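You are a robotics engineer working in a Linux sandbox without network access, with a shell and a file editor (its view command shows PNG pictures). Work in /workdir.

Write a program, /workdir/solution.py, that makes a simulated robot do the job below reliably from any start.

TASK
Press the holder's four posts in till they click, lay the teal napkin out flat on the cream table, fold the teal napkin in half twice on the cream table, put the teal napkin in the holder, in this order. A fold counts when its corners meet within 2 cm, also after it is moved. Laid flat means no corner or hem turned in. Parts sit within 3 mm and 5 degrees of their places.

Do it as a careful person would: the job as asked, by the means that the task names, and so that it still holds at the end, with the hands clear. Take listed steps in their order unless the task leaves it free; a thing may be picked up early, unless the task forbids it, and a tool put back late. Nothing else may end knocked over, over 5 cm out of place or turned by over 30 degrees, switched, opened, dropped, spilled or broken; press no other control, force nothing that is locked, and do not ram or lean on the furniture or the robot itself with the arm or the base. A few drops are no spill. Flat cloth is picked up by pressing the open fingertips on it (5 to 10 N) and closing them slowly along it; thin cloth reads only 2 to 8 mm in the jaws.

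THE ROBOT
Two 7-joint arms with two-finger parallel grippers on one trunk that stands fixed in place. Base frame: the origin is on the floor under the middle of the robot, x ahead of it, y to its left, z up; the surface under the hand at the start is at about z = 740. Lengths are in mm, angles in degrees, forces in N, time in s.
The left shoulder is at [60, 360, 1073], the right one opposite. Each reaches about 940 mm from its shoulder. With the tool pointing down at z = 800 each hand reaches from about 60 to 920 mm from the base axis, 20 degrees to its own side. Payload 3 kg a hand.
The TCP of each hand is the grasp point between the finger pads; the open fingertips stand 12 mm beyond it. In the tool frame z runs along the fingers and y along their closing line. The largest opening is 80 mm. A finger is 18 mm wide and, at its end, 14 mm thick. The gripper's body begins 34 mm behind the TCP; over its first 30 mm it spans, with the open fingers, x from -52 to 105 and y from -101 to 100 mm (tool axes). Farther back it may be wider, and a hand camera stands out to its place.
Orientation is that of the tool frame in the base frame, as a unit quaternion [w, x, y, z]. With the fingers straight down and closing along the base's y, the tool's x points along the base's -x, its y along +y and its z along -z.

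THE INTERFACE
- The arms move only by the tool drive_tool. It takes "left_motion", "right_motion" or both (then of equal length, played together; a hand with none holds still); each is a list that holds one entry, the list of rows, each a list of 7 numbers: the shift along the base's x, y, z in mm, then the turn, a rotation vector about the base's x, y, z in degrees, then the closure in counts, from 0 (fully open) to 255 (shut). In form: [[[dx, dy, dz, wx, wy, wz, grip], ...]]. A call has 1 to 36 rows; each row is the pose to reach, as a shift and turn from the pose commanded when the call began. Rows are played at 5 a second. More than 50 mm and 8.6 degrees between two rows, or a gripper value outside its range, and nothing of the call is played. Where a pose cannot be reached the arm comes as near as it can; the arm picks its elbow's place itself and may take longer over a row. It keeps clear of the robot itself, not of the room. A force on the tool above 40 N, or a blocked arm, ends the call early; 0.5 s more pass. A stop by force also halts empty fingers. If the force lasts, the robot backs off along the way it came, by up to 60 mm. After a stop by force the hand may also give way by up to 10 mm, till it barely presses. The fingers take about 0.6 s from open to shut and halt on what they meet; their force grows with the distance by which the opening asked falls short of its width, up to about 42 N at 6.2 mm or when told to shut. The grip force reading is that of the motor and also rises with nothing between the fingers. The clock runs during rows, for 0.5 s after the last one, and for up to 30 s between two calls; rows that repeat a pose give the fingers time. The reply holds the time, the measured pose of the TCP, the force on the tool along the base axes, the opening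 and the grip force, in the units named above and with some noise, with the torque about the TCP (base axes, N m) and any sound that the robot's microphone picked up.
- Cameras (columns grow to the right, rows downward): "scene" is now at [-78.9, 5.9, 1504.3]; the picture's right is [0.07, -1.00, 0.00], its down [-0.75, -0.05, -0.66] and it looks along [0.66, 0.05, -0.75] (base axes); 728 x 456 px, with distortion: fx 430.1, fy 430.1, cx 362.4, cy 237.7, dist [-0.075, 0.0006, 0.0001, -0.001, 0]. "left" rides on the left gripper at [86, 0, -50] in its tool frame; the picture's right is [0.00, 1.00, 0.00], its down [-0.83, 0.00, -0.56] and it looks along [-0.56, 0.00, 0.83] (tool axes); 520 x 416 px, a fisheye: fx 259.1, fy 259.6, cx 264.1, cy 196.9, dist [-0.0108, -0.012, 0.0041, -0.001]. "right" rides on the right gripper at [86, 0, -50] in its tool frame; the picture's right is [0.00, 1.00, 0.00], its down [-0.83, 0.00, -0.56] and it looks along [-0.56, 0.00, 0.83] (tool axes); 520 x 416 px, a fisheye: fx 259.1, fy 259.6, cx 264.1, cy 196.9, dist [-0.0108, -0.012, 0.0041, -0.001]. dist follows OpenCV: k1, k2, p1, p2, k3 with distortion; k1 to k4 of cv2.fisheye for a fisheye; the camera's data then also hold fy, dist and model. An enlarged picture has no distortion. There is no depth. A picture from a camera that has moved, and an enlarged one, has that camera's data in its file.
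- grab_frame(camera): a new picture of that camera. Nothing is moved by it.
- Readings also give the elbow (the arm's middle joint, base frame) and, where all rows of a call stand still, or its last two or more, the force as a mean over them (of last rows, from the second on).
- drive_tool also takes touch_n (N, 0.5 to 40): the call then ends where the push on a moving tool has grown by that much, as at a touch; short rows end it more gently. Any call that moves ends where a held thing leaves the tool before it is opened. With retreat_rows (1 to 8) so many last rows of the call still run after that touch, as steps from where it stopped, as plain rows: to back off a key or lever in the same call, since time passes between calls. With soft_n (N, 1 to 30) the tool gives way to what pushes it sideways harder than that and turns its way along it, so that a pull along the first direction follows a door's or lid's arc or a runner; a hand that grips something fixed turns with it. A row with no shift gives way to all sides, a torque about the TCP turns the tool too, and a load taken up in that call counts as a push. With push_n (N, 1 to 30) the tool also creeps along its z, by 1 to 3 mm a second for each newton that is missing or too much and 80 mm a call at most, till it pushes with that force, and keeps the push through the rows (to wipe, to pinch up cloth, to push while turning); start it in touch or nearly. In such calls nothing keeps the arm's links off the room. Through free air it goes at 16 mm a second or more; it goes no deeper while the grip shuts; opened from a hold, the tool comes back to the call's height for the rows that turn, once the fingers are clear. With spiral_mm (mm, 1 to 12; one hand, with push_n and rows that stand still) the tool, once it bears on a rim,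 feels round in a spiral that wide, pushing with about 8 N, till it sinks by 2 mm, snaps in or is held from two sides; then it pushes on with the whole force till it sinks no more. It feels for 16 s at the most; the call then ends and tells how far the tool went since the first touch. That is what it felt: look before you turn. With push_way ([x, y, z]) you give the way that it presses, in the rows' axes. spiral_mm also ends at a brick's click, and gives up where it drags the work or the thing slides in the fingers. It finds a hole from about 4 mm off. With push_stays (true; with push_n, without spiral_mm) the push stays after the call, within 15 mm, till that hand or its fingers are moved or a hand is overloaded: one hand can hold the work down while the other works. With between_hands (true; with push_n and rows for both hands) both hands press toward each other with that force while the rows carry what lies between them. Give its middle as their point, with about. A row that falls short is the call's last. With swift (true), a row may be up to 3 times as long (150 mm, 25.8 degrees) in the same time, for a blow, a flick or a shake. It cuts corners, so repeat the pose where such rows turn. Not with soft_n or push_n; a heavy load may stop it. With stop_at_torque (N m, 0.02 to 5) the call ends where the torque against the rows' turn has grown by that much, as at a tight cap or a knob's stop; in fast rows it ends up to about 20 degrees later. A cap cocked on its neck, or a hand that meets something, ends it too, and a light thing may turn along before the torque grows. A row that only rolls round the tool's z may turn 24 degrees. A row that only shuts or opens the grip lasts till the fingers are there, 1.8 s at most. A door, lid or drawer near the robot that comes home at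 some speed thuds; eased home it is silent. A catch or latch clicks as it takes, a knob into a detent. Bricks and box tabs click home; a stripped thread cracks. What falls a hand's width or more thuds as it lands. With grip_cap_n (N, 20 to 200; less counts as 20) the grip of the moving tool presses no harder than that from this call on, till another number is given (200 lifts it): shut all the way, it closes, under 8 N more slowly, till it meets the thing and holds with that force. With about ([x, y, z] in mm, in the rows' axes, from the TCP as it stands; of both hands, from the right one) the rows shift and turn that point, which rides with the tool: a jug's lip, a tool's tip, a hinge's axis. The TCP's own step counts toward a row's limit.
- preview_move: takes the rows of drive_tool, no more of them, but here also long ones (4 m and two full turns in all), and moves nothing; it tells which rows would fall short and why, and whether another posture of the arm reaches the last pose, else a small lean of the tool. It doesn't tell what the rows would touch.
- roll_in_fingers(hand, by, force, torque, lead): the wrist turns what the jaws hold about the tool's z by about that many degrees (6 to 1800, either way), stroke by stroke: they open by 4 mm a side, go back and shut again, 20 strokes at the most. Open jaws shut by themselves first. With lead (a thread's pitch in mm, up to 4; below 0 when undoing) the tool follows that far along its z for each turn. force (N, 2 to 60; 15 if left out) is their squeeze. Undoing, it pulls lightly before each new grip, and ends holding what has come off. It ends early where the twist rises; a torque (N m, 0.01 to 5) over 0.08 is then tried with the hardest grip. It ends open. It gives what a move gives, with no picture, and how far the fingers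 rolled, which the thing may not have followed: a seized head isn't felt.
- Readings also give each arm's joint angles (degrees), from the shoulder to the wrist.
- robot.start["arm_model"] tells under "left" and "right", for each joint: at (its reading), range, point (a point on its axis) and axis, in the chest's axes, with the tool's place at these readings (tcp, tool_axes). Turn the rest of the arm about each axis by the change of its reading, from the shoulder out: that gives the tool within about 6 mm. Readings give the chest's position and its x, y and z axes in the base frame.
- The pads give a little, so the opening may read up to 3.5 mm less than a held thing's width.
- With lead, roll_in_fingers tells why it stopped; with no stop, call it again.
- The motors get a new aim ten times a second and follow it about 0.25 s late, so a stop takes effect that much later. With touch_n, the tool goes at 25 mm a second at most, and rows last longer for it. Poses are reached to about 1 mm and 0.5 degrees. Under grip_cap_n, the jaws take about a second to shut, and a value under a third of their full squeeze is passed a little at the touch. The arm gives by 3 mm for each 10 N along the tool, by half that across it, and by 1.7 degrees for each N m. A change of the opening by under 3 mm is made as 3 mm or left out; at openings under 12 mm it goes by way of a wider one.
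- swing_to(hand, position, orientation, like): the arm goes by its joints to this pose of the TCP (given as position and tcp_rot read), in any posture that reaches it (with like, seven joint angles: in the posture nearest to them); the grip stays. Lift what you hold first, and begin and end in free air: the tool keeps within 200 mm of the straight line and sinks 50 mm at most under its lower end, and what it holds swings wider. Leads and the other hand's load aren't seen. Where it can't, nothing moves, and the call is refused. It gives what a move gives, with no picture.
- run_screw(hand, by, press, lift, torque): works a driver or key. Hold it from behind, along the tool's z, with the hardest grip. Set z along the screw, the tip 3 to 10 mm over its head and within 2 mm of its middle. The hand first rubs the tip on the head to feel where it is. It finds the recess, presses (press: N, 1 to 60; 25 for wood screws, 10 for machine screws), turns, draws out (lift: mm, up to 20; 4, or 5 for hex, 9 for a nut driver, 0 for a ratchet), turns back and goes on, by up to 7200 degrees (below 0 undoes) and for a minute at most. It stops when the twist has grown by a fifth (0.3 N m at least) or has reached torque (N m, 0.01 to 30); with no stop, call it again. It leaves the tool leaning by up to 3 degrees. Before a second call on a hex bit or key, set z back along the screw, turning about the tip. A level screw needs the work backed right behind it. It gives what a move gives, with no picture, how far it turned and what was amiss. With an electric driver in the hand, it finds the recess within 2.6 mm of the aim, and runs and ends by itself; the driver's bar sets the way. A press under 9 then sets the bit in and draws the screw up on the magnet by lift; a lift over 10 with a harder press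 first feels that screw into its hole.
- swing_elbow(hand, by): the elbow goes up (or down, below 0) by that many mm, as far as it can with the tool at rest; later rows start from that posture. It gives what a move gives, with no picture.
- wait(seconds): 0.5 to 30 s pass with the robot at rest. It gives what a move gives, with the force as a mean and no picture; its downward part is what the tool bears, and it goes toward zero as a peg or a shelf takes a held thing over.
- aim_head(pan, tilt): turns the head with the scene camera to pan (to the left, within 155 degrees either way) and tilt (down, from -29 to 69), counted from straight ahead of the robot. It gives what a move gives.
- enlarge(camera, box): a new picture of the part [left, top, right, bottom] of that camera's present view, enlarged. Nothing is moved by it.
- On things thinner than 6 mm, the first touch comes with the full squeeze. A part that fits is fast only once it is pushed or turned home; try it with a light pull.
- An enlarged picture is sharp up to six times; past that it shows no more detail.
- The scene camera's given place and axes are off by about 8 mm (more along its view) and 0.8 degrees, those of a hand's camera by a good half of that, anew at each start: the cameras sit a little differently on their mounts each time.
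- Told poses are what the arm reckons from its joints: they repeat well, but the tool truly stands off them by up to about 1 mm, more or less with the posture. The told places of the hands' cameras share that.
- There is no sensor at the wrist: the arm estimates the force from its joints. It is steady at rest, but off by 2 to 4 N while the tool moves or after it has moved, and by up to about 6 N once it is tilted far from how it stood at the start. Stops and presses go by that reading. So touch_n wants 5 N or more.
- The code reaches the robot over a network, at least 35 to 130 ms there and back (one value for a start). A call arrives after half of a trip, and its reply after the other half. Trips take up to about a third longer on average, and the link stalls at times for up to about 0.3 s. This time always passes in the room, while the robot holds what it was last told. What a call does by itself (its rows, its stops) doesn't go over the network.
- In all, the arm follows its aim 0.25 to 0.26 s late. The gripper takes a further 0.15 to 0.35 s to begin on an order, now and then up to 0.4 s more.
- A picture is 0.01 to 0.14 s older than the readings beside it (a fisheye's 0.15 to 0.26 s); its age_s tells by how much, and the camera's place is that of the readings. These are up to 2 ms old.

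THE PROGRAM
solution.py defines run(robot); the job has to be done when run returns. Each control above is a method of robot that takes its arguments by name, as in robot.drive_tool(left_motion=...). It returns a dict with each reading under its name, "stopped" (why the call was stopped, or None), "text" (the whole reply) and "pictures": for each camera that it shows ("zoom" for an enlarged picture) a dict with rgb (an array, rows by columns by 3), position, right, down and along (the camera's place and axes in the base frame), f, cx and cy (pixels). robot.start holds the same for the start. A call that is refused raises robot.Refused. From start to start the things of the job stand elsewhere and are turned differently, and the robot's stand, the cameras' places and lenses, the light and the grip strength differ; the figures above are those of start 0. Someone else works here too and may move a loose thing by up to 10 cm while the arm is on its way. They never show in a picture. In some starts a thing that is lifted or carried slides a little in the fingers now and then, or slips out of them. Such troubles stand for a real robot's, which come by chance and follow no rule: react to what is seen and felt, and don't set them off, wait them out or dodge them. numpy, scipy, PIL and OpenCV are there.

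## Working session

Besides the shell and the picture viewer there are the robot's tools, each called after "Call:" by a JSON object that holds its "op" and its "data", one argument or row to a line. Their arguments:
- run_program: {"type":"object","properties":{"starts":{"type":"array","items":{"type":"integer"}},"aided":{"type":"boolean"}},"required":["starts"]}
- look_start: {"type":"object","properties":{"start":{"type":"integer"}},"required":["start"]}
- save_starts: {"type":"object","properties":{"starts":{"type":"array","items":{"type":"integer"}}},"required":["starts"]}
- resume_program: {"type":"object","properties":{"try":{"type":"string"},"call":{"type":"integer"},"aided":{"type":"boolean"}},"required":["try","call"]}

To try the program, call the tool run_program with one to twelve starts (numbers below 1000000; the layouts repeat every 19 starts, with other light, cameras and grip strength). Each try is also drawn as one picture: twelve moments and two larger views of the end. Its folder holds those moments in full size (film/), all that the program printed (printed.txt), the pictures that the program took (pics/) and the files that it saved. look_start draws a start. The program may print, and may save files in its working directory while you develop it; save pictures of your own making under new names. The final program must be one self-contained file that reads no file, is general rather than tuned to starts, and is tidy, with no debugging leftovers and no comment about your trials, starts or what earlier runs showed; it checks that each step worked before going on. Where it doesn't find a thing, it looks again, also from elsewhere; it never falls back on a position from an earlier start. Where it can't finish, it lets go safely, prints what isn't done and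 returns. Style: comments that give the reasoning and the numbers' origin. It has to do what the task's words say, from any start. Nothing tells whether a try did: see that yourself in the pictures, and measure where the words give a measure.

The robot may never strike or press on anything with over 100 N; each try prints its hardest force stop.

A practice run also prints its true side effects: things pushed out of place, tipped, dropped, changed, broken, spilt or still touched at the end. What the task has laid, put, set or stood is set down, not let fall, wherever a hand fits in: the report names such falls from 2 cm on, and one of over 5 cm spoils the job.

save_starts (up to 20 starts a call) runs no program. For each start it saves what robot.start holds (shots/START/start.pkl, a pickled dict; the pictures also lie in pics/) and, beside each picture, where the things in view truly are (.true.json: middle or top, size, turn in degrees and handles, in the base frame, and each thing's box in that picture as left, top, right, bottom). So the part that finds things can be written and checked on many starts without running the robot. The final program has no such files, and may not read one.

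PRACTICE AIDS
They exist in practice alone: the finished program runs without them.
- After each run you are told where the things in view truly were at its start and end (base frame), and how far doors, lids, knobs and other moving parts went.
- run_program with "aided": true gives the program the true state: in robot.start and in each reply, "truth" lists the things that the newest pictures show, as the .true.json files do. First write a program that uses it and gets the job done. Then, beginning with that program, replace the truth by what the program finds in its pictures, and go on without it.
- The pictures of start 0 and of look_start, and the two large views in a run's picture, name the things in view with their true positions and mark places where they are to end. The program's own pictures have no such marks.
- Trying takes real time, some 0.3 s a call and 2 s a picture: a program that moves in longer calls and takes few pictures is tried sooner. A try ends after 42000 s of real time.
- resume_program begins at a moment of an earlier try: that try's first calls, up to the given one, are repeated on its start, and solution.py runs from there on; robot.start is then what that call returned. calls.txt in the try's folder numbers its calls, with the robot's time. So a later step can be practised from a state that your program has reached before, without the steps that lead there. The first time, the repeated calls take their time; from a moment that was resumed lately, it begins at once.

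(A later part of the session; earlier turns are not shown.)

```bash
cd /workdir && cat > /tmp/t22.py <<'EOF'
import sys; sys.path.insert(0,'/tmp')
from off import *
class O:
    def __init__(s,box,length,width): s.box,s.length,s.width=np.array(box),length,width
    side=m.Outline.side
for run,lane,hy in(('055_start11',86,-333),('055_start7',183,-235)):
    R=room_for(run); R.seated={0,1,2,3}; R.lane=lane; n=m.Napkin(R); H=n.hands
    print(run,n.spot,R.table,R.block)
    def te(o,facing,f,route):
        out,reach=o.side(facing); inward=-out; half=o.side(facing+90)[1]
        al={h:-m.SIDE[h]*np.sign(inward[0])*m.left_of(inward) for h in m.HANDS}
        P={h:f(o.box[:2]+reach*out-half*al[h],inward,al[h]) for h in m.HANDS}
        p=H.plan(P,route); print('  ',o.box.round(),p if p else ('NONE',{h:len(H.stances(h,q)) for h,q in P.items()}))
    n.take_edge=te
    for x in (540,570,600,630):
        for y in (30,72):
            R.holder=np.array([580.,y-127-155,0]); n.load(O([x,y,30],186,186))
EOF
python3 /tmp/t22.py; cat src/e_shape.py
```

```text
055_start11 [655.  80.] [772.  18.  -1.] [682.6 357.  -12. ]
   [540  30  30] {'left': <[562.7 122.8 752.7] yaw -60 lean [ 2.5 -4.3]>, 'right': <[636.7  -5.4 753.4] yaw 120 lean [-5.   8.7]>}
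   [540  72  30] {'left': <[562.7 164.8 752.7] yaw -60 lean [ 2.5 -4.3]>, 'right': <[636.7  36.6 753.4] yaw 120 lean [-5.   8.7]>}
   [570  30  30] {'left': <[592.7 122.8 753.4] yaw -60 lean [ 5.  -8.7]>, 'right': <[666.7  -5.4 753.4] yaw 120 lean [-5.   8.7]>}
   [570  72  30] {'left': <[592.7 164.8 753.4] yaw -60 lean [ 5.  -8.7]>, 'right': <[666.7  36.6 753.4] yaw 120 lean [-5.   8.7]>}
   [600  30  30] {'left': <[622.7 122.8 753.4] yaw -60 lean [ 5.  -8.7]>, 'right': <[696.7  -5.4 753.4] yaw 120 lean [-5.   8.7]>}
   [600  72  30] {'left': <[622.7 164.8 753.4] yaw -60 lean [ 5.  -8.7]>, 'right': <[696.7  36.6 753.4] yaw 120 lean [-5.   8.7]>}
   [630  30  30] {'left': <[652.7 122.8 753.4] yaw -60 lean [ 5.  -8.7]>, 'right': <[726.7  -5.4 753.4] yaw 120 lean [-5.   8.7]>}
   [630  72  30] ('NONE', {'left': 1, 'right': 0})
055_start7 [620.  80.] [572. 118.   0.] [540.8 503.4 -12.5]
   [540  30  30] ('NONE', {'left': 1, 'right': 2})
   [540  72  30] ('NONE', {'left': 1, 'right': 2})
   [570  30  30] ('NONE', {'left': 1, 'right': 2})
   [570  72  30] ('NONE', {'left': 1, 'right': 2})
   [600  30  30] ('NONE', {'left': 1, 'right': 2})
   [600  72  30] ('NONE', {'left': 1, 'right': 2})
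   [630  30  30] ('NONE', {'left': 1, 'right': 2})
   [630  72  30] ('NONE', {'left': 1, 'right': 0})
# ---- Making out the napkin ----

NAPKIN = 372.0      # its side; pale lines part it into four by four cells
CELL = 84.0         # the teal of a cell
LINE = 9.0          # the pale line on two sides of each cell; so two hems have a pale border and two have none


class Tip:
    """A point of the outline: its place, the way out from it, its opening angle, and how far round it lies."""

    def __init__(self, place, out, opening, along):
        self.place, self.out, self.opening, self.along = place, out, opening, along
        self.true = False   # whether it is one of the napkin's own corners
        self.blunt = False  # whether a close look has shown it to be turned in
    def __repr__(self): return f"{'C' if self.true else 't'}{self.place.astype(int)}"  # DEV


def teal_in(view, cream, grid):
    """Which points of a grid the view shows as teal: over about half of the napkin's own tint."""
    tint = view.sample(grid, tints(view, cream))[..., 0] * seen(view, grid)
    return tint < (min(-0.15, 0.45 * np.median(tint[tint < -0.15])) if np.any(tint < -0.15) else -0.15)


class Outline:
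    """The napkin as one view shows it, taken to lie at one height."""

    def __init__(self, view, cream, table, level=TABLE_Z + 2):
        chart = self.chart = Chart(table, np.array([360.0, 510.0]), 1.5)
        self.view, self.cream, self.level = view, cream, level
        self.teal = teal_in(view, cream, chart.grid(level)) & chart.mask(placed(rectangle(*TABLE_SIZE), table))
        # Closing by 14 mm bridges the pale lines.
        size = 2 * round(7 / chart.step) + 1
        whole = cv2.morphologyEx(self.teal.astype(np.uint8), cv2.MORPH_CLOSE,
                                 cv2.getStructuringElement(cv2.MORPH_ELLIPSE, (size, size)))
        contours = cv2.findContours(whole, cv2.RETR_EXTERNAL, cv2.CHAIN_APPROX_NONE)[0]
        contour = max(contours, key=cv2.contourArea, default=np.zeros((1, 1, 2), np.int32))
        self.area = cv2.contourArea(contour) * chart.step ** 2
        self.found = self.area > CELL ** 2
        if self.found:
            points = ndimage.gaussian_filter1d(chart.places(contour[:, 0]), 1.0, axis=0, mode="wrap")
            way = np.r_[0, np.cumsum(np.linalg.norm(np.roll(points, -1, 0) - points, axis=1))]
            marks = np.arange(0, way[-1], 2.0)
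            self.points = np.transpose([np.interp(marks, way[:-1], column, period=way[-1]) for column in points.T])
            self.mask, self.girth = chart.mask(self.points), way[-1]
            self.middle = chart.places(np.argwhere(self.mask).mean(0)[::-1])
            self.tips = self.find_tips()
            self.mark_corners()
            middle, sides, angle = cv2.minAreaRect(self.points.astype(np.float32))
            self.box = np.array([*middle, wrap(angle + 90 * (sides[0] < sides[1]), 180)])    # along its length
            self.length, self.width = max(sides), min(sides)
            self.fill = self.area / np.prod(sides)

    def find_tips(self):
        """The outline's points, judged over 40 mm to each side."""
        back, ahead = np.roll(self.points, 20, 0) - self.points, np.roll(self.points, -20, 0) - self.points
        back, ahead = (v / np.linalg.norm(v, axis=1, keepdims=True) for v in (back, ahead))
        turn = np.degrees(np.arctan2(ahead[:, 0] * back[:, 1] - ahead[:, 1] * back[:, 0], np.sum(ahead * back, 1)))
        opening = (turn * np.sign(cv2.contourArea(self.points.astype(np.float32), True))) % 360
        sharp = (opening == ndimage.minimum_filter1d(opening, 25, mode="wrap")) & (opening < 150)
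        return [Tip(self.points[i], unit(-back[i] - ahead[i]), opening[i], 2.0 * i) for i in np.flatnonzero(sharp)]

    def mark_corners(self):
        """A true corner is the tip of a whole cell; a fold cuts its cells short."""
        labels, count = ndimage.label(ndimage.binary_erosion(self.teal & self.mask))
        # The sixteenth largest patch as a share of a cell; the erosion takes 0.07 off it.
        self.least_cell = np.sort(np.r_[np.zeros(16), np.bincount(labels.ravel())[1:]])[-16] * (self.chart.step / CELL) ** 2
        for label in range(1, count + 1):
            cell = self.chart.places(np.argwhere(labels == label)[:, ::-1]).astype(np.float32)
            if not 0.55 < len(cell) * (self.chart.step / CELL) ** 2 < 1.25:
                continue
            box = cv2.minAreaRect(cell)
            fill = len(cell) * self.chart.step ** 2 / np.prod(box[1])
            if fill < 0.72 or min(box[1]) < 0.7 * CELL or max(box[1]) > 1.2 * CELL:
                continue
            for tip in self.tips:
                for vertex in cv2.boxPoints(box):
                    out = unit(vertex - box[0])
                    if dist(vertex, tip.place) < 17 and tip.opening < 120 and out @ tip.out > 0.9:
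                        tip.true, tip.out = True, out

    def corners(self):
        """The tips that lie outermost along the four diagonals of its box, each with that diagonal."""
        ways = [heading(self.box[2] + turn) for turn in (45, 135, 225, 315)]
        return [(max(self.tips, key=lambda tip: tip.place @ out), out) for out in ways]

    def depth(self, place):
        """How far inside the outline a place lies."""
        return cv2.pointPolygonTest(self.points.astype(np.float32), (float(place[0]), float(place[1])), True)

    def side(self, angle):
        """The way out from the box's side that faces nearest to that angle, and how far out that side lies."""
        turn = 90 * round((angle - self.box[2]) / 90)
        return heading(self.box[2] + turn), (self.width if turn % 180 else self.length) / 2

    def bordered_way(self, along):
        """Of a direction and its opposite, the one whose hem has the pale border: darker and bluer than the table."""
        image = tints(self.view, self.cream, 0.5)
        own = (self.points - self.box[:2]) @ np.array([along, left_of(along)]).T

        def paleness(sign):
            hem = self.points[(sign * own[:, 0] > np.max(sign * own[:, 0]) - 25)
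                              & (np.abs(own[:, 1]) < np.abs(own[:, 1]).max() - 30)]
            lines = hem[:, None] + sign * np.array([3, 5, 7, 15, 18, 21])[:, None] * along
            t = self.view.sample(np.dstack([lines, np.full(lines.shape[:2], self.level)]), image)
            return np.median(np.sum((t[:, :3] - t[:, 3:])[..., [0, 2]], axis=(1, 2)))

        log("  border", round(paleness(1) / 3, 2), round(paleness(-1) / 3, 2))  # DEV
        return min((1, -1), key=paleness) * along

    def shift_to(self, view, cream, place):
        """How far a closer view puts the cloth round that place from here, and how well the two then agree."""
        patch, wide = Chart(place, 90.0, 1.5), Chart(place, 111.0, 1.5)
        grid = patch.grid(self.level)
        close = (teal_in(view, cream, grid) - 0.5) * seen(view, grid)
        cells = self.chart.cells(wide.grid(0)).astype(np.float32)
        own = cv2.remap(self.teal.astype(np.float32), cells[..., 0], cells[..., 1], cv2.INTER_LINEAR) - 0.5
        _, best, _, cell = cv2.minMaxLoc(cv2.matchTemplate(own, close.astype(np.float32), cv2.TM_CCORR))
        return patch.origin - wide.places(cell), best / max(np.sum(close ** 2), 1.0)


def cloth_in(view, cream, grid):
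    """Which points of a grid, in steps of 0.5 mm, show the napkin with its pale border."""
    teal = teal_in(view, cream, grid)
    tint, gap = view.sample(grid, tints(view, cream))[..., 0], ndimage.distance_transform_edt(~teal) * 0.5
    table = ((gap > 14) & (gap < 26) & seen(view, grid)).astype(np.float32)
    # The border is bluer than the table beside it by 0.06 and more; in a shadow both are redder.
    beside = cv2.GaussianBlur(tint * table, (0, 0), 24) / np.maximum(cv2.GaussianBlur(table, (0, 0), 24), 1e-3)
    return ndimage.binary_opening(teal | (tint < beside - 0.04) & (gap < 12) & seen(view, grid), iterations=3)


def level_grid(origin, ahead, across, rows, columns):
    """Points on a lying cloth, in steps of 0.5 mm over those two ranges."""
    grid = origin + np.arange(*rows, 0.5)[:, None, None] * ahead + np.arange(*columns, 0.5)[:, None] * across
    return np.dstack([grid, np.full(grid.shape[:2], TABLE_Z + 2)])


def find_tip(view, cream, place, out):
    """The cloth's outermost point near a place, and its width 6 mm behind that; or None.

    An open corner is 14 to 27 mm wide there, one that is turned in 30 and more.
    """
    grid = level_grid(place, out, left_of(out), (-70, 70), (-70, 70))
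    cloth = cloth_in(view, cream, grid)
    end = max(np.flatnonzero(cloth.sum(1) > 2), default=0)
    if not 12 <= end < len(cloth) - 1:
        return None
    return grid[end - 6][cloth[end - 6]].mean(0)[:2] + 3 * out, cloth[end - 12].sum() * 0.5


def find_corner(view, cream, guess, ahead, across, reach, length=110.0):
    """Where a hem meets a side within `reach` of a guess, and the way that hem runs; or None.

    The cloth lies `ahead` of the hem and `across` from the side. So much of the hem's length is used.
    """
    grid = level_grid(guess, ahead, across, (-reach - 25, reach + 70), (-reach - 25, reach + length))
    cloth, visible = cloth_in(view, cream, grid), seen(view, grid)

    def edge(cloth, visible, lines):
        """(line, first point with cloth) for those lines on which bare table is seen before it."""
        lines = lines[lines < len(cloth)]
        first = cloth[lines].argmax(1)
        return np.c_[lines, first][(first > 20) & visible[lines, first - 20]]

    hem = edge(cloth.T, visible.T, int(2 * (2 * reach + 25)) + np.arange(0, 120, 4))
    if len(hem) < 8:
        return None
    side = edge(cloth, visible, int(np.median(hem[:, 1])) + np.arange(24, 100, 4))
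    if len(side) < 8:
        return None
    column = np.median(side[:, 1])
    hem = edge(cloth.T, visible.T, int(column) + np.arange(20, int(2 * length), 4))
    if len(hem) < 20:
        return None
    slope = stats.theilslopes(hem[:, 1], hem[:, 0])[0]
    row = np.median(hem[:, 1] - slope * (hem[:, 0] - column))
    column += slope * (np.median(side[:, 0]) - row)
    return grid[0, 0, :2] + (row * ahead + column * across) / 2, unit(across + slope * ahead)
```

```bash
cd /workdir && ls shots | head -30; python3 - <<'EOF'
from PIL import Image
import glob
ims=[Image.open(glob.glob(f'/workdir/shots/{k}/pics/*scene.png')[0]) for k in (7,11,2,17)]
W,H=ims[0].size
s=Image.new('RGB',(2*W,2*H))
for i,im in enumerate(ims): s.paste(im,((i%2)*W,(i//2)*H))
s.save('/workdir/v/a.png')
EOF
```

```text
0
1
10
11
12
13
14
15
16
17
18
2
3
4
5
6
7
8
9
```

View /workdir/v/a.png

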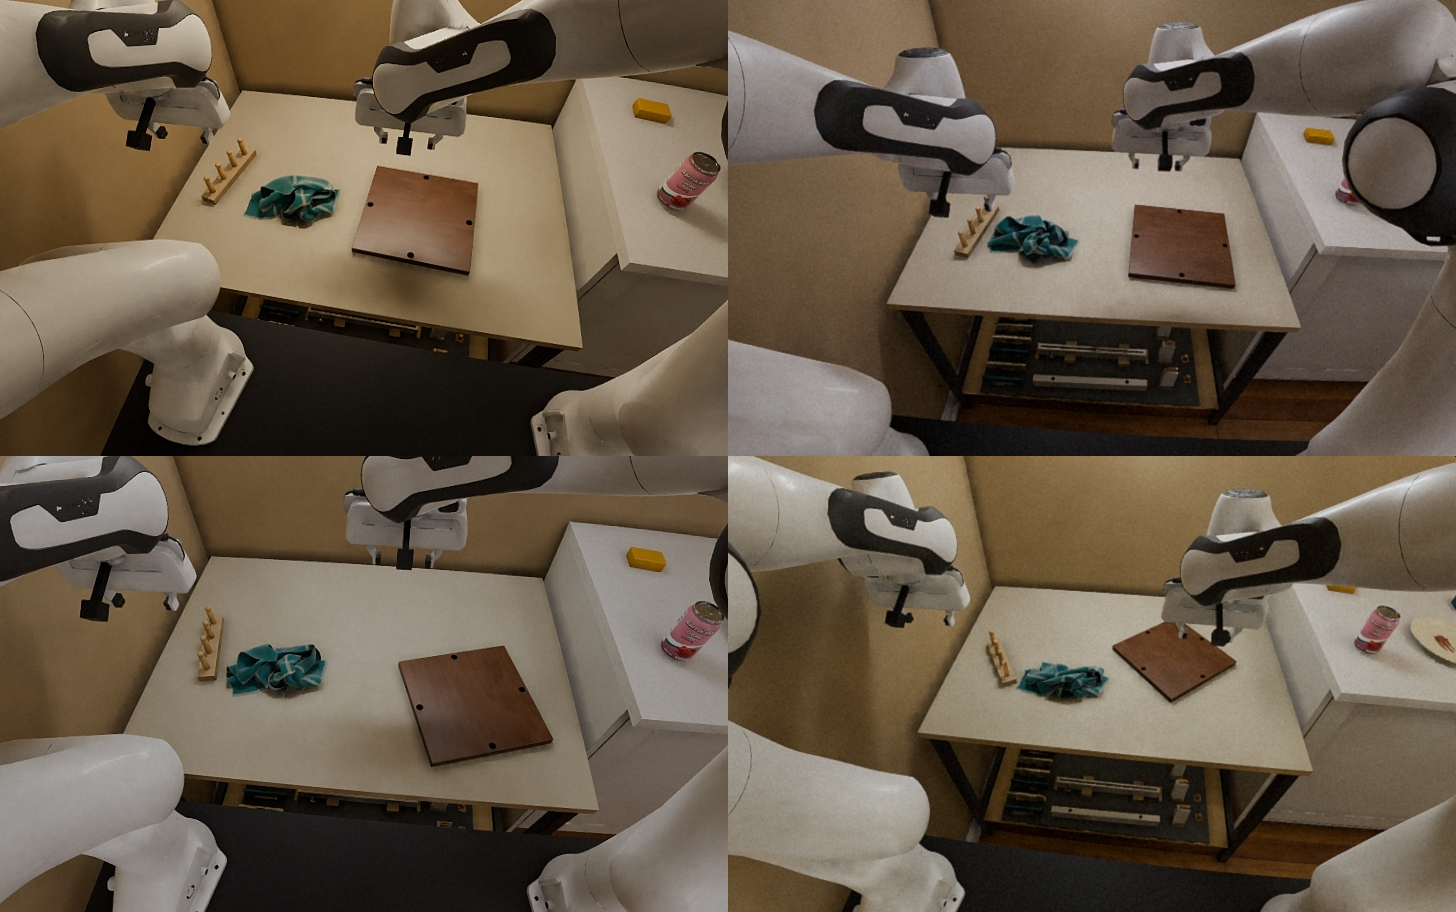

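```bash
cd /workdir && cat /tmp/ed.py && python3 - <<'EOF'
import sys; sys.path.insert(0,'/tmp')
from ed import *
sub(G,'''        return np.array([min(655.0, self.room.table[0] + 48), 80.0])''','''        return np.array([min(655.0, self.room.table[0] + 48), max(80.0, self.room.table[1] - 5)])''')
sub(G,'''(outline.box[0] - self.spot[0] + 105) / -ahead[0])''','''(outline.box[0] - 510) / -ahead[0])''')
EOF
sed -i 's/R.holder=np.array(\[580.,-210,0\]); n.load(O(\[n.spot\[0\]-15,72,30\],186,186))/y=n.spot[1]-(n.spot[0]-590)*0.577; R.holder=np.array([580.,y-282,0]); n.load(O([590,y,30],186,186))/; s/n.spot\[0\]+d,80-d,30/n.spot[0]+d,n.spot[1]-d,30/' /tmp/t21.py; python3 src/build.py z40.py state=055_start11; python3 /tmp/t21.py
```

```text
def sub(path, old, new, cnt=1):
    t=open(path).read()
    assert t.count(old)>=1, (path, old[:60])
    open(path,'w').write(t.replace(old,new) if cnt==0 else t.replace(old,new,cnt))
def between(path, a, b, new):
    t=open(path).read(); i=t.index(a); j=t.index(b,i) if b else len(t)
    open(path,'w').write(t[:i]+new+t[j:])
A,B,C,D,E_,F,G=['/workdir/src/%s.py'%n for n in('a_core','b_vision','c_room','d_posts','e_shape','f_cloth','g_napkin')]
2390 lines
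start11 [600  86   0] {'left': <[418.  239.  752.9] yaw 0 lean [-6. -0.]>, 'right': <[418.  -67.  752.9] yaw 0 lean [-6. -0.]>}
start11 [660  86   0] {'left': <[478.  239.  752.9] yaw 0 lean [-6. -0.]>, 'right': <[478. -67. 752.] yaw 0 lean [0. 0.]>}
start11 [630. 105.  30.] {'left': <[451.7  81.8 752. ] yaw -60 lean [ 0. -0.]>, 'right': <[525.7 -46.4 753.4] yaw 120 lean [-5.   8.7]>}
start11 [680.  55.  30.] {'left': <[501.7  31.8 752.7] yaw -60 lean [ 2.5 -4.3]>, 'right': <[575.7 -96.4 753.4] yaw 120 lean [-5.   8.7]>}
start11 [590.  42.  30.] {'left': <[612.7 135.3 753.4] yaw -60 lean [ 5.  -8.7]>, 'right': <[686.7   7.1 753.4] yaw 120 lean [-5.   8.7]>}
_start0 [600 133   0] {'left': <[418.  286.  753.9] yaw 0 lean [-15.  -0.]>, 'right': <[418. -20. 752.] yaw 0 lean [0. 0.]>}
_start0 [660 133   0] {'left': <[478.  286.  752.9] yaw 0 lean [-6. -0.]>, 'right': <[478. -20. 752.] yaw 0 lean [0. 0.]>}
_start0 [630. 105.  30.] {'left': <[451.7  81.8 752. ] yaw -60 lean [ 0. -0.]>, 'right': <[525.7 -46.4 753.4] yaw 120 lean [-5.   8.7]>}
_start0 [680.  55.  30.] {'left': <[501.7  31.8 752.7] yaw -60 lean [ 2.5 -4.3]>, 'right': <[575.7 -96.4 753.4] yaw 120 lean [-5.   8.7]>}
_start0 [590.  42.  30.] None
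_start5 [600  74   0] {'left': <[418.  227.  752.9] yaw 0 lean [-6. -0.]>, 'right': <[418.  -79.  752.9] yaw 0 lean [-6. -0.]>}
_start5 [660  74   0] {'left': <[478.  227.  752.9] yaw 0 lean [-6. -0.]>, 'right': <[478. -79. 752.] yaw 0 lean [0. 0.]>}
_start5 [630. 105.  30.] {'left': <[451.7  81.8 752. ] yaw -60 lean [ 0. -0.]>, 'right': <[525.7 -46.4 753.4] yaw 120 lean [-5.   8.7]>}
_start5 [680.  55.  30.] {'left': <[501.7  31.8 752.7] yaw -60 lean [ 2.5 -4.3]>, 'right': <[575.7 -96.4 753.4] yaw 120 lean [-5.   8.7]>}
_start5 [590.  42.  30.] {'left': <[612.7 135.3 753.4] yaw -60 lean [ 5.  -8.7]>, 'right': <[686.7   7.1 753.4] yaw 120 lean [-5.   8.7]>}
_start2 [600 133   0] {'left': <[418.  286.  753.9] yaw 0 lean [-15.  -0.]>, 'right': <[418. -20. 752.] yaw 0 lean [0. 0.]>}
_start2 [660 133   0] {'left': <[478.  286.  752.9] yaw 0 lean [-6. -0.]>, 'right': <[478. -20. 752.] yaw 0 lean [0. 0.]>}
_start2 [595. 105.  30.] {'left': <[416.7  81.8 752.7] yaw -60 lean [-2.5  4.3]>, 'right': <[490.7 -46.4 753.4] yaw 120 lean [-5.   8.7]>}
_start2 [645.  55.  30.] {'left': <[466.7  31.8 752. ] yaw -60 lean [ 0. -0.]>, 'right': <[540.7 -96.4 753.4] yaw 120 lean [-5.   8.7]>}
_start2 [590.  63.  30.] {'left': <[612.7 155.4 753.4] yaw -60 lean [ 5.  -8.7]>, 'right': <[686.7  27.3 753.4] yaw 120 lean [-5.   8.7]>}
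_start7 [600 183   0] {'left': <[418.  336.  753.9] yaw 0 lean [-15.  -0.]>, 'right': <[418.  30. 752.] yaw 0 lean [0. 0.]>}
_start7 [660 183   0] {'left': <[478.  336.  752.9] yaw 0 lean [-6. -0.]>, 'right': <[478.  30. 752.] yaw 0 lean [0. 0.]>}
_start7 [595. 138.  30.] {'left': <[416.7 114.8 752.7] yaw -60 lean [-2.5  4.3]>, 'right': <[490.7 -13.4 753.4] yaw 120 lean [-5.   8.7]>}
_start7 [645.  88.  30.] {'left': <[466.7  64.8 752. ] yaw -60 lean [ 0. -0.]>, 'right': <[540.7 -63.4 753.4] yaw 120 lean [-5.   8.7]>}
_start7 [590.  96.  30.] None
```

```bash
cd /workdir && sed -i 's/max(80.0, self.room.table\[1\] - 5)/max(80.0, self.room.table[1] + 30)/' src/g_napkin.py; python3 src/build.py z40.py state=055_start11; python3 /tmp/t21.py | cut -c1-60 | grep -n "590\|None"
```

```text
2390 lines
5:start11 [590.  42.  30.] {'left': <[612.7 135.3 753.4] yaw -
10:_start0 [590.  62.  30.] {'left': <[612.7 155.3 753.4] yaw -
15:_start5 [590.  42.  30.] {'left': <[612.7 135.3 753.4] yaw -
20:_start2 [590.  83.  30.] {'left': <[612.7 175.4 753.4] yaw -
25:_start7 [590. 131.  30.] None
```

Call:
{"op": "resume_program", "data": {
  "try": "055_start11",
  "call": 211,
  "aided": true
}}

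```text
start 11: the program ran to its end; ended at 399 s after 44 calls; force stops 0; side effects: none; picture: runs/081_start11/film.png
truly, at the start (base frame, mm): napkin holder middle [669.0, -214.0, 749.0], turned -94.0 degrees; beech post middle [608.0, 372.0, 778.0], turned -101.0 degrees; beech post middle [657.0, 362.0, 778.0], turned -101.0 degrees; beech post middle [706.0, 352.0, 778.0], turned -101.0 degrees; beech post middle [755.0, 342.0, 778.0], turned -101.0 degrees; teal napkin middle [649.0, 181.0, 763.0], its own corners [[565.0, 176.0, 741.0], [666.0, 65.0, 741.0], [644.0, 150.0, 794.0], [603.0, 307.0, 741.0]], 20% lying open; cream table top [770.0, 20.0, 740.0], turned -90.0 degrees; holder top [669.0, -214.0, 758.0], turned -94.0 degrees; drilled block middle [682.0, 357.0, 749.0], turned -101.0 degrees
truly, at the end (base frame, mm): napkin holder middle [658.0, -333.0, 749.0], turned -92.0 degrees; beech post middle [608.0, 373.0, 778.0], turned -101.0 degrees; beech post middle [657.0, 363.0, 778.0], turned -101.0 degrees; beech post middle [706.0, 354.0, 778.0], turned -99.0 degrees; beech post middle [661.0, -211.0, 779.0], turned -120.0 degrees; teal napkin middle [674.0, 82.0, 742.0], its own corners [[798.0, 231.0, 741.0], [803.0, 226.0, 751.0], [475.0, 68.0, 742.0], [471.0, 67.0, 741.0]], 49% lying open; cream table top [770.0, 20.0, 740.0], turned -90.0 degrees; holder top [658.0, -333.0, 758.0], turned -92.0 degrees
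```

```bash
cd /workdir; ls runs | tail -2; src/lg.sh $(ls runs | tail -1) 1,80 260
```

```text
080_start11
081_start11grep: 081_start11/log.txt: No such file or directory
```

```bash
cd /workdir; cat src/lg.sh; src/lg.sh runs/081_start11 1,80 260
```

```text
#!/bin/bash
# usage: lg.sh RUNDIR [sed range | -N for tail] [width] [extra grep -v]
f() { grep -v "ELBOW\|   holder \[\|mounts\|   block \[\|   post \[\|as was asked\|   bar \|   lying \[${4:+\|$4}" $1/log.txt | sed 's/; the commanded pose.*{/ {/; s/stopped in //; s/ lean \[ *-\?0\.[0-9]* *-\?0\.[0-9]* *\]//g; s/np.float64//g; s/array//g; s/\.0\b//g; s/  */ /g' | cut -c1-${3:-150}; }
if [[ $2 == -* ]]; then f "$@" | tail $2; else f "$@" | sed -n "${2:-1,40}p"; fi
SEE s0 [665. 76. 0.] 379 363 fill 0.937 cell 0.74 area 129 C 3 | open 0.97 top 755 hems 369 370 364 352 diag 525 504 z [742 752 741 741] t 350
 shift left [-4.5 3. ] 0.96
 shift right [-3. 0.] 0.96
 end left [-4.5 3. ] [-9.5 12.3] [(1, 2, 4)]
 end right [-3. 0.] [-5.6 -4.8] [(2, 2, 2)]
 pinch <[476.8 233.6 752.9] yaw 0 lean [-6. -0.]> <[478.1 -76.3 752. ] yaw 0> off [0. 0.4 1.4] [ 0.7 -0. 1.8] F [5.2 8.5] w [2, 2] t 364.7
 @held 267 [2, 2] [[366, 58, -30], [-2, 15, -19], [-3, -268, -29], [358, -307, -30]]
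 taut 267 289 [-4.2 2.1] [-1.9 0.2]
 @hang 289 [2, 2] [[14, 36, -343], [2, 14, -19], [-2, -300, -25], [19, -306, -342]]
 lying left (([30.1, 19.4]), [(0, 6, 4)])
 lying right (([16.1, 19.7]), [(3, 4, 0)])
 lying left (([ 1.8, -0.5]), [(0, 4, 3)])
 lying right (([-1. , 0.5]), [(3, 5, 0)])
 @down 264 [2, 2] [[-7, 47, -14], [-1, 16, -13], [-4, -279, -14], [-5, -317, -14]]
 @after 347 [58, 58] [[-6, 7, -204], [1, 9, -194], [-10, -355, -203], [-11, -359, -204]]
SEE f1 [682. 80. 29.] 379 179 fill 0.913 cell 0 area 62 C 4 | open 0.49 top 758 hems 12 364 4 366 diag 362 368 z [741 751 742 741] t 398
misfit 16.730843746204282
 preview left hand would fall short: row 5, 6 (row 5: the arm would meet the other arm; short by 56 mm and 0 degrees; another posture of the arm reaches the last pose)
 no edge None {'left': [(7.58196695144512, <[507.9 49.1 752.7] yaw -61 lean [ 2.5 -4.4]>)], 'right': [(18.949487673752657, <[574.9 -63.7 753.4] yaw 119 lean [-4.9 8.7]>), (19.050512326247343, <[574.9 -63.7 753.4] yaw -61 lean [ 4.9 -8.7]>)]}
 @after 710 [58, 58] [[368, -149, -509], [373, -154, -499], [45, -312, -508], [41, -313, -509]]
SEE f2 [682. 79. 29.] 379 179 fill 0.913 cell 0 area 62 C 4 | open 0.49 top 758 hems 12 364 4 366 diag 362 368 z [741 751 742 741] t 398
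misfit 377.03558349609375
```

View /workdir/runs/081_start11/film.png

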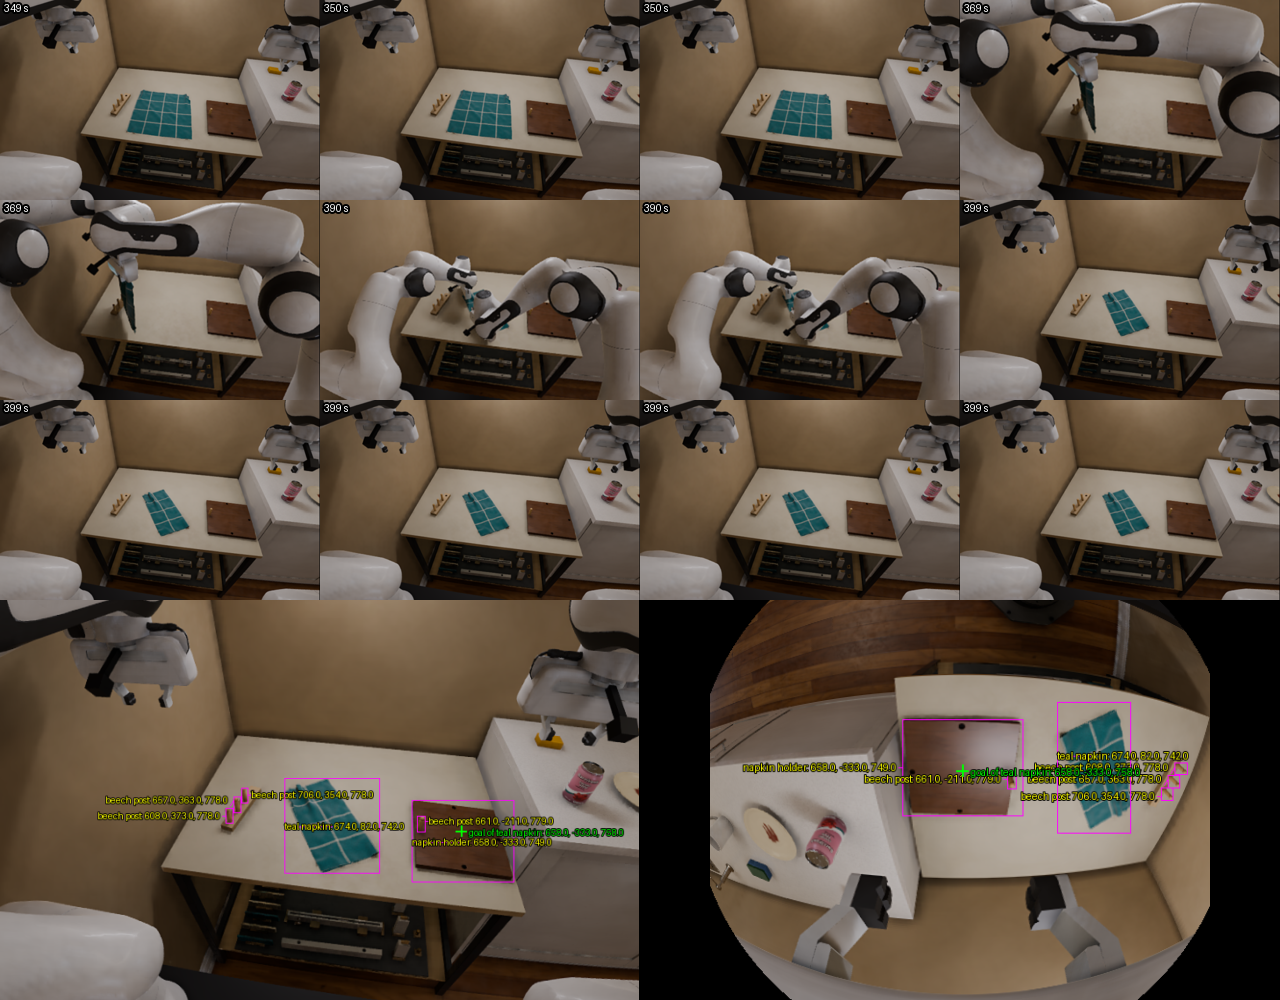

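```bash
cd /workdir && python3 - <<'EOF'
import pickle,numpy as np
S=pickle.load(open('runs/081_start11/seen.pkl','rb'))
for s in S:
    print(s['tag'],s['camera'],np.round(s['picture']['position']),s['truth'] and (np.array(s['truth']['own_corners']).astype(int).tolist(),s['truth']['top_z']))
EOF
cat /tmp/seq.py; python3 /tmp/seq.py runs/081_start11 hang,arc,down,after 4 0.7
```

```text
s0 scene [ -75.   12. 1511.] ([[844, 267, 742], [475, 263, 752], [476, -107, 741], [839, -85, 741]], 755.0)
hover left [407. 221. 949.] ([[844, 267, 742], [475, 263, 752], [476, -107, 741], [839, -85, 741]], 755.0)
hover right [398. -72. 940.] ([[844, 267, 742], [475, 263, 752], [476, -107, 741], [839, -85, 741]], 755.0)
held left [396. 212. 832.] ([[842, 273, 742], [474, 227, 753], [475, -56, 743], [837, -92, 742]], 774.0)
held right [392. -56. 821.] ([[842, 273, 742], [474, 227, 753], [475, -56, 743], [837, -92, 742]], 774.0)
hang left [ 622.  428. 1205.] ([[702, 359, 812], [677, 359, 1136], [403, 205, 1130], [409, 184, 813]], 1158.0)
hang right [ 355.  270. 1205.] ([[702, 359, 812], [677, 359, 1136], [403, 205, 1130], [409, 184, 813]], 1158.0)
arc left [728. 243. 917.] ([[801, 230, 741], [785, 174, 853], [515, 24, 838], [475, 60, 741]], 870.0)
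arc right [462.  86. 915.] ([[801, 230, 741], [785, 174, 853], [515, 24, 838], [475, 60, 741]], 870.0)
arc left [744. 259. 888.] ([[801, 230, 741], [798, 188, 823], [523, 49, 808], [475, 60, 741]], 840.0)
arc right [470. 110. 887.] ([[801, 230, 741], [798, 188, 823], [523, 49, 808], [475, 60, 741]], 840.0)
down left [719. 281. 806.] ([[797, 232, 741], [772, 212, 742], [509, 79, 741], [475, 62, 741]], 767.0)
down right [468. 146. 804.] ([[797, 232, 741], [772, 212, 742], [509, 79, 741], [475, 62, 741]], 767.0)
after left [755. 299. 995.] ([[798, 231, 741], [803, 226, 751], [475, 68, 742], [471, 67, 741]], 758.0)
after right [431. 127. 996.] ([[798, 231, 741], [803, 226, 751], [475, 68, 742], [471, 67, 741]], 758.0)
f1 scene [ -75.   12. 1511.] ([[798, 231, 741], [803, 226, 751], [475, 68, 742], [471, 67, 741]], 758.0)
after left [ 344.  380. 1301.] ([[798, 231, 741], [803, 226, 751], [475, 68, 742], [471, 67, 741]], 758.0)
after right [ 344. -330. 1299.] ([[798, 231, 741], [803, 226, 751], [475, 68, 742], [471, 67, 741]], 758.0)
f2 scene [ -75.   12. 1511.] ([[798, 231, 741], [803, 226, 751], [475, 68, 742], [471, 67, 741]], 758.0)
import sys,pickle,cv2,numpy as np
# usage: seq.py run tags(comma) cols scale [from..to]  : pictures in order of taking
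run,tags,cols,sc=sys.argv[1],sys.argv[2].split(','),int(sys.argv[3]),float(sys.argv[4]); out=[]
for r in run.split(','):
  D=[d for d in pickle.load(open(f'/workdir/runs/{r}/seen.pkl','rb')) if d['tag'] in tags]
  if len(sys.argv)>5:
    a,b=sys.argv[5].split('..'); D=D[int(a):int(b)+1]
  for d in D:
    im=d['picture']['rgb'][...,::-1]
    if d['camera']!='scene': im=im[:350,40:480]
    im=cv2.resize(im,(int(440*sc),int(350*sc)),interpolation=cv2.INTER_AREA)
    im=np.clip(255*(im/255.)**.6,0,255).astype(np.uint8)
    cv2.putText(im,f"{r.split('start')[1]} {d['tag']} {d['camera'][0]}",(3,13),0,.45,(0,0,255),1); out.append(im)
while len(out)%cols: out.append(out[0]*0)
cv2.imwrite('/workdir/v/a.png',np.vstack([np.hstack(out[k:k+cols]) for k in range(0,len(out),cols)]))Traceback (most recent call last):
  File "/tmp/seq.py", line 5, in <module>
    D=[d for d in pickle.load(open(f'/workdir/runs/{r}/seen.pkl','rb')) if d['tag'] in tags]
                              ~~~~^^^^^^^^^^^^^^^^^^^^^^^^^^^^^^^^^^^^
FileNotFoundError: [Errno 2] No such file or directory: '/workdir/runs/runs/081_start11/seen.pkl'
```

View /workdir/v/a.png

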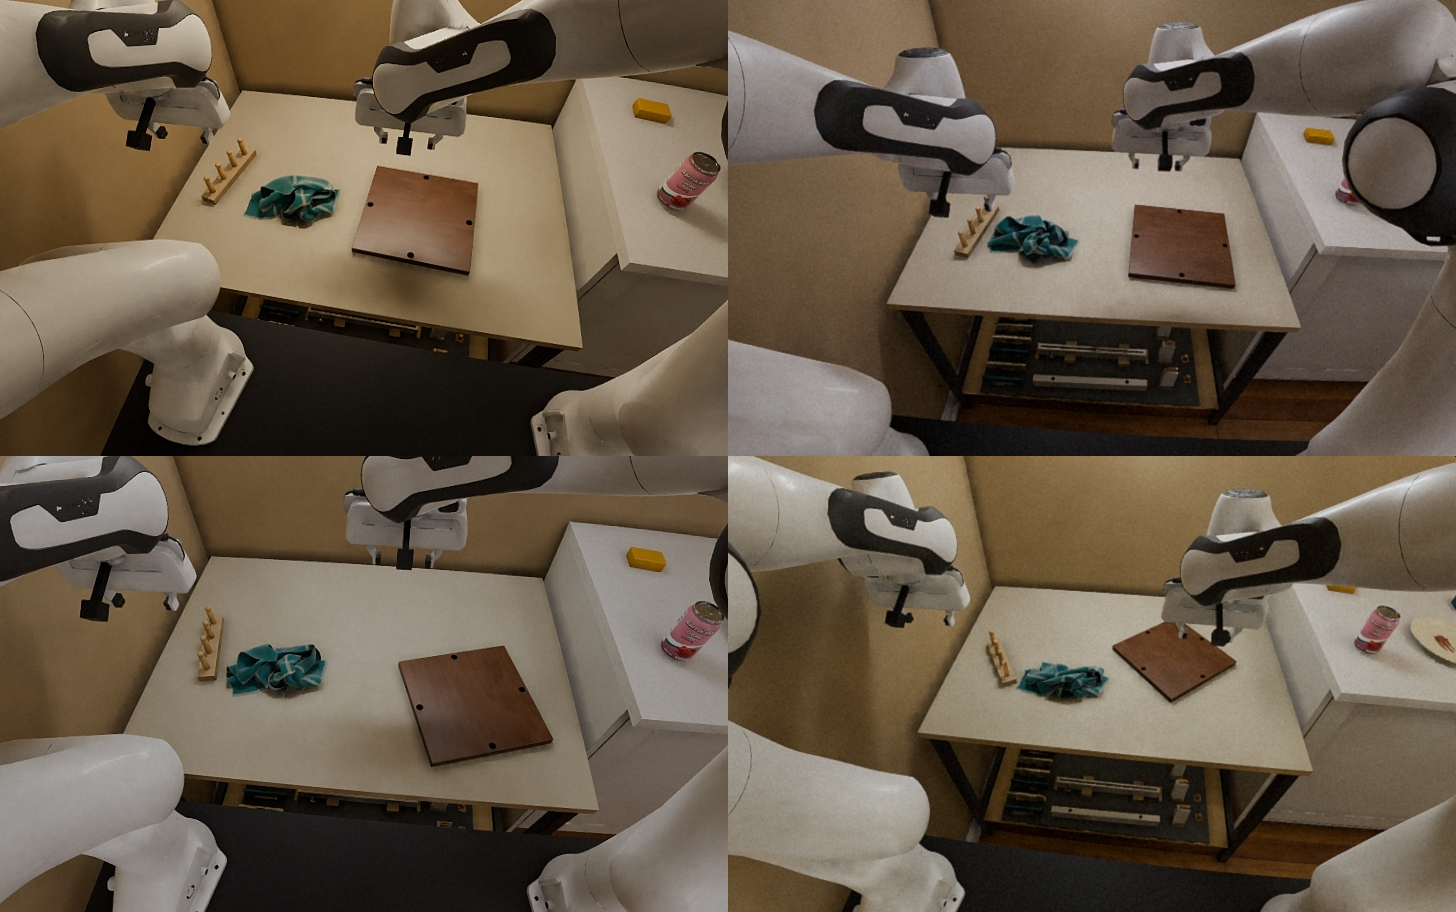

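```bash
cd /workdir && python3 /tmp/seq.py 081_start11 held,hang,arc,down,after,f1 4 0.8 0..12; ls runs/081_start11/film
```

```text
00_349s.png
01_350s.png
02_350s.png
03_369s.png
04_369s.png
05_390s.png
06_390s.png
07_399s.png
08_399s.png
09_399s.png
10_399s.png
11_399s.png
```

View /workdir/v/a.png

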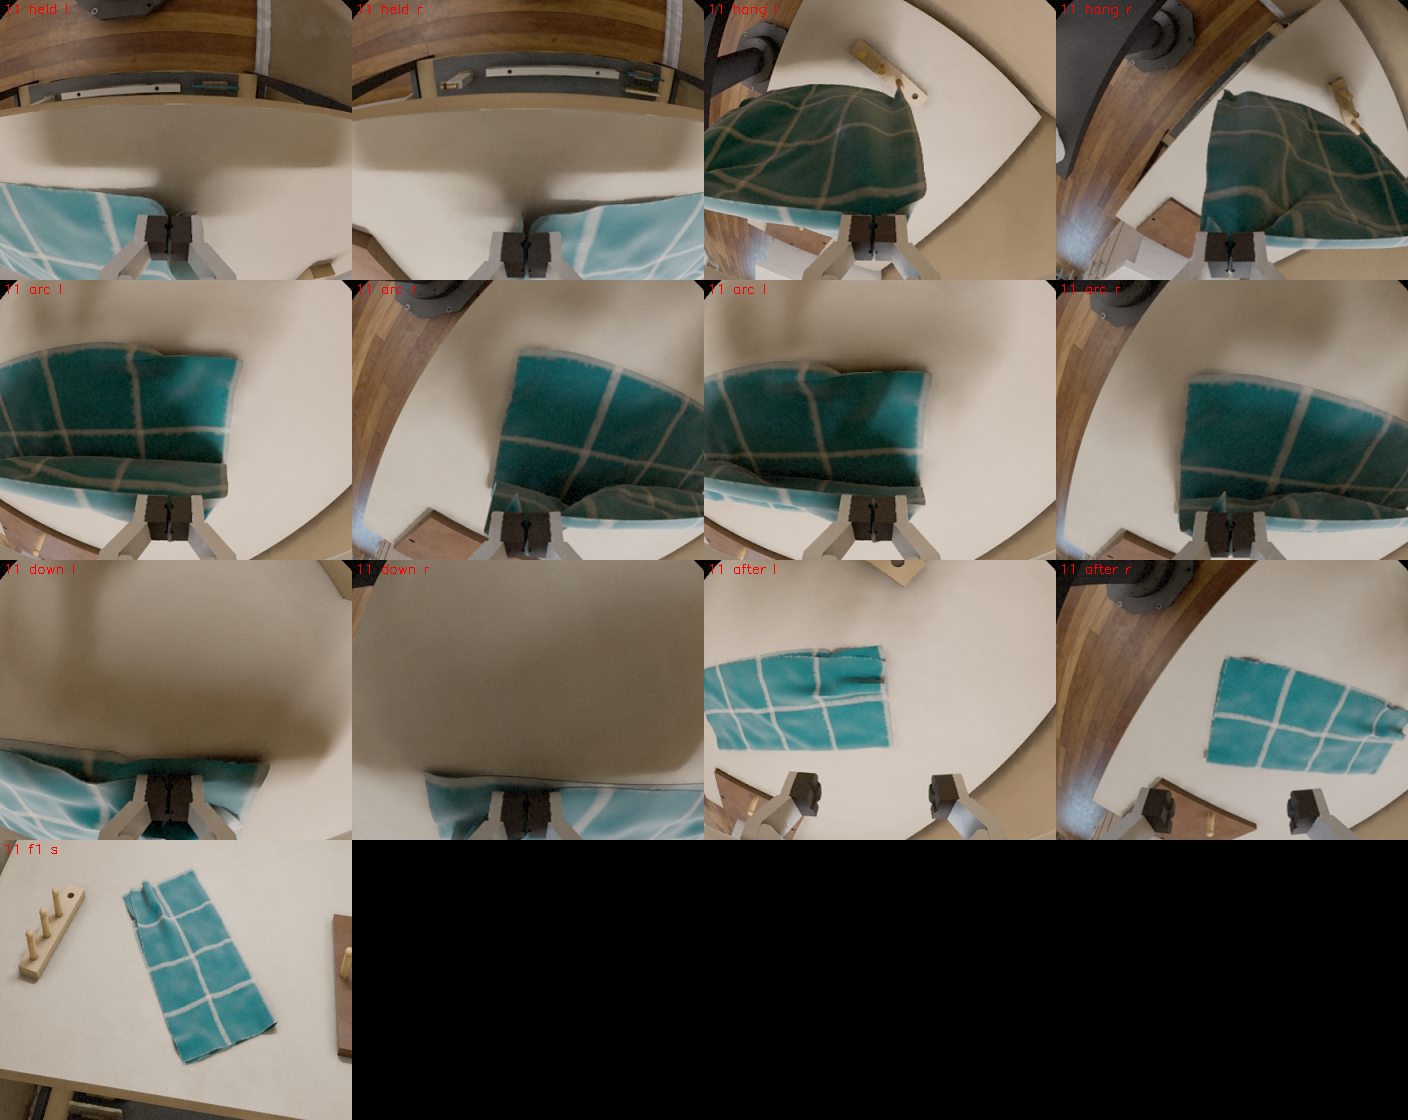

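```bash
cd /workdir && python3 - <<'EOF'
import sys; sys.path.insert(0,'/tmp')
from ed import *
between(G,'''        def run_up(hold):
            return [hold.poses(hem + s * ahead, TOUCH_Z + z, wrap(angle_of(ahead), 180))
                    for s, z in ((NAPKIN - foot - 6, 30)''','''                hands.shift(-16 * UP, speed=40)''','''        def lift(hold):     # a strip held 155 mm up sags so that its end trails 240 mm behind
            return [hold.poses(hem + 240 * ahead, TOUCH_Z + 155, wrap(angle_of(ahead), 180))]

        if self.take_edge(outline, 180, functools.partial(edge_pinch, layers=2),
                          lambda hold: lift(hold) + self.arc(hold, hem, ahead, foot)):
            hold = Hold(hands.poses())
            hands.carry(lift(hold), 70)
            probe(hands, "drawn")  # DEV
            if self.fold_over([], hem, ahead, foot, {hand: hold.gap / 2 + EDGE_INSET[hand] for hand in HANDS}):
''')
EOF
sed -n '/def fold_second/,/def strip_misfit/p' src/g_napkin.py; python3 src/build.py z40.py state=055_start11
```

```text
    def fold_second(self, outline):
        """Draws the strip nearer by its near end, till the hands reach its far end, and lays the one on the other."""
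        hands, ahead, foot = self.hands, outline.side(180)[0], EDGE_JAWS[2] - 6
        drawn = max(0.0, (outline.box[0] - 510) / -ahead[0])
        hem = outline.box[:2] + (drawn - NAPKIN / 2) * ahead

        def lift(hold):     # a strip held 155 mm up sags so that its end trails 240 mm behind
            return [hold.poses(hem + 240 * ahead, TOUCH_Z + 155, wrap(angle_of(ahead), 180))]

        if self.take_edge(outline, 180, functools.partial(edge_pinch, layers=2),
                          lambda hold: lift(hold) + self.arc(hold, hem, ahead, foot)):
            hold = Hold(hands.poses())
            hands.carry(lift(hold), 70)
            probe(hands, "drawn")  # DEV
            if self.fold_over([], hem, ahead, foot, {hand: hold.gap / 2 + EDGE_INSET[hand] for hand in HANDS}):
                hands.shift(-16 * UP, speed=40)
                hands.press(3.0, HANDS)
                probe(hands, "down")  # DEV
            hands.let_go(1)

    def strip_misfit(self, outline):
2389 lines
```

Call:
{"op": "resume_program", "data": {
  "try": "055_start11",
  "call": 211,
  "aided": true
}}

```text
start 11: the program ran to its end; ended at 401 s after 45 calls; force stops 0; side effects: none; picture: runs/082_start11/film.png
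truly, at the start (base frame, mm): napkin holder middle [669.0, -214.0, 749.0], turned -94.0 degrees; beech post middle [608.0, 372.0, 778.0], turned -101.0 degrees; beech post middle [657.0, 362.0, 778.0], turned -101.0 degrees; beech post middle [706.0, 352.0, 778.0], turned -101.0 degrees; beech post middle [755.0, 342.0, 778.0], turned -101.0 degrees; teal napkin middle [649.0, 181.0, 763.0], its own corners [[565.0, 176.0, 741.0], [666.0, 65.0, 741.0], [644.0, 150.0, 794.0], [603.0, 307.0, 741.0]], 20% lying open; cream table top [770.0, 20.0, 740.0], turned -90.0 degrees; holder top [669.0, -214.0, 758.0], turned -94.0 degrees; drilled block middle [682.0, 357.0, 749.0], turned -101.0 degrees
truly, at the end (base frame, mm): napkin holder middle [658.0, -333.0, 749.0], turned -92.0 degrees; beech post middle [608.0, 373.0, 778.0], turned -101.0 degrees; beech post middle [657.0, 363.0, 778.0], turned -101.0 degrees; beech post middle [706.0, 354.0, 778.0], turned -99.0 degrees; beech post middle [661.0, -211.0, 779.0], turned -120.0 degrees; teal napkin middle [659.0, 76.0, 743.0], its own corners [[780.0, 240.0, 741.0], [784.0, 212.0, 751.0], [461.0, 55.0, 742.0], [456.0, 49.0, 741.0]], 49% lying open; cream table top [770.0, 20.0, 740.0], turned -90.0 degrees; holder top [658.0, -333.0, 758.0], turned -92.0 degrees
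```

```bash
cd /workdir; R=$(ls runs | tail -1); echo $R; src/lg.sh runs/$R 14,80 260
```

```text
082_start11
 @down 266 [2, 1.8] [[-9, 53, -13], [15, 24, 6], [1, -281, -13], [-3, -316, -13]]
 @after 347 [57.8, 59] [[-8, 10, -204], [18, 0, -194], [-10, -358, -203], [-7, -366, -204]]
SEE f1 [662. 73. 29.] 375 176 fill 0.924 cell 0 area 61 C 2 | open 0.49 top 768 hems 30 359 8 376 diag 369 366 z [741 751 742 741] t 400
misfit 21.442657470703125
 preview left hand would fall short: row 4 (row 4: the arm would meet the other arm; short by 137 mm and 0 degrees; another posture of the arm reaches the last pose)
 no edge None {'left': [(7.346107998959619, <[494. 31.6 752.7] yaw -61 lean [ 2.5 -4.4]>)], 'right': [(18.901521307540314, <[555.9 -69. 753.4] yaw 119 lean [-4.9 8.7]>), (19.098478692459686, <[555.9 -69. 753.4] yaw -61 lean [ 4.9 -8.7]>)]}
 @after 710 [57.8, 59] [[350, -140, -509], [354, -168, -499], [31, -325, -508], [26, -331, -509]]
SEE f2 [662. 73. 29.] 375 176 fill 0.922 cell 0 area 61 C 2 | open 0.49 top 768 hems 30 359 8 376 diag 369 366 z [741 751 742 741] t 400
misfit 370.53436279296875
```

```bash
cd /workdir && src/lg.sh runs/082_start11 1,14 260; python3 /tmp/seq.py 082_start11 hover,held,hang,arc,down,after,f1 4 0.8 0..14
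```

```text
SEE s0 [665. 76. 0.] 379 363 fill 0.937 cell 0.74 area 129 C 3 | open 0.97 top 755 hems 369 370 364 352 diag 525 504 z [742 752 741 741] t 350
 shift left [-3. 3.] 0.97
 shift right [-3. 0.] 0.96
 end left [-3. 3.] [-8.5 13.9] [(1, 2, 4)]
 end right [-3. 0.] [-4.7 -5.4] [(2, 2, 2)]
 pinch <[476.8 234. 752.9] yaw 0 lean [-6. -0.]> <[478.3 -76.2 752. ] yaw 0> off [ 0.2 -0.2 1.5] [0.3 0.1 2. ] F [8. 6.5] w [2, 1.8] t 366.1
 @held 267 [2, 1.8] [[365, 59, -30], [0, 15, -15], [-2, -268, -30], [358, -306, -31]]
 taut 267 288 [-3.2 1.9] [-4. 0.6]
 @hang 288 [2, 1.8] [[31, 38, -354], [0, 15, -14], [-2, -296, -28], [11, -319, -342]]
 lying left (([18.1, 3.1]), [(0, 0, -2)])
 lying right (([19.5, 5.5]), [(3, 4, 1)])
 lying left (([-0.7, -1.5]), [(0, 1, -2)])
 lying right (([-0.3, 1. ]), [(3, 5, 1)])
 @down 266 [2, 1.8] [[-9, 53, -13], [15, 24, 6], [1, -281, -13], [-3, -316, -13]]
```

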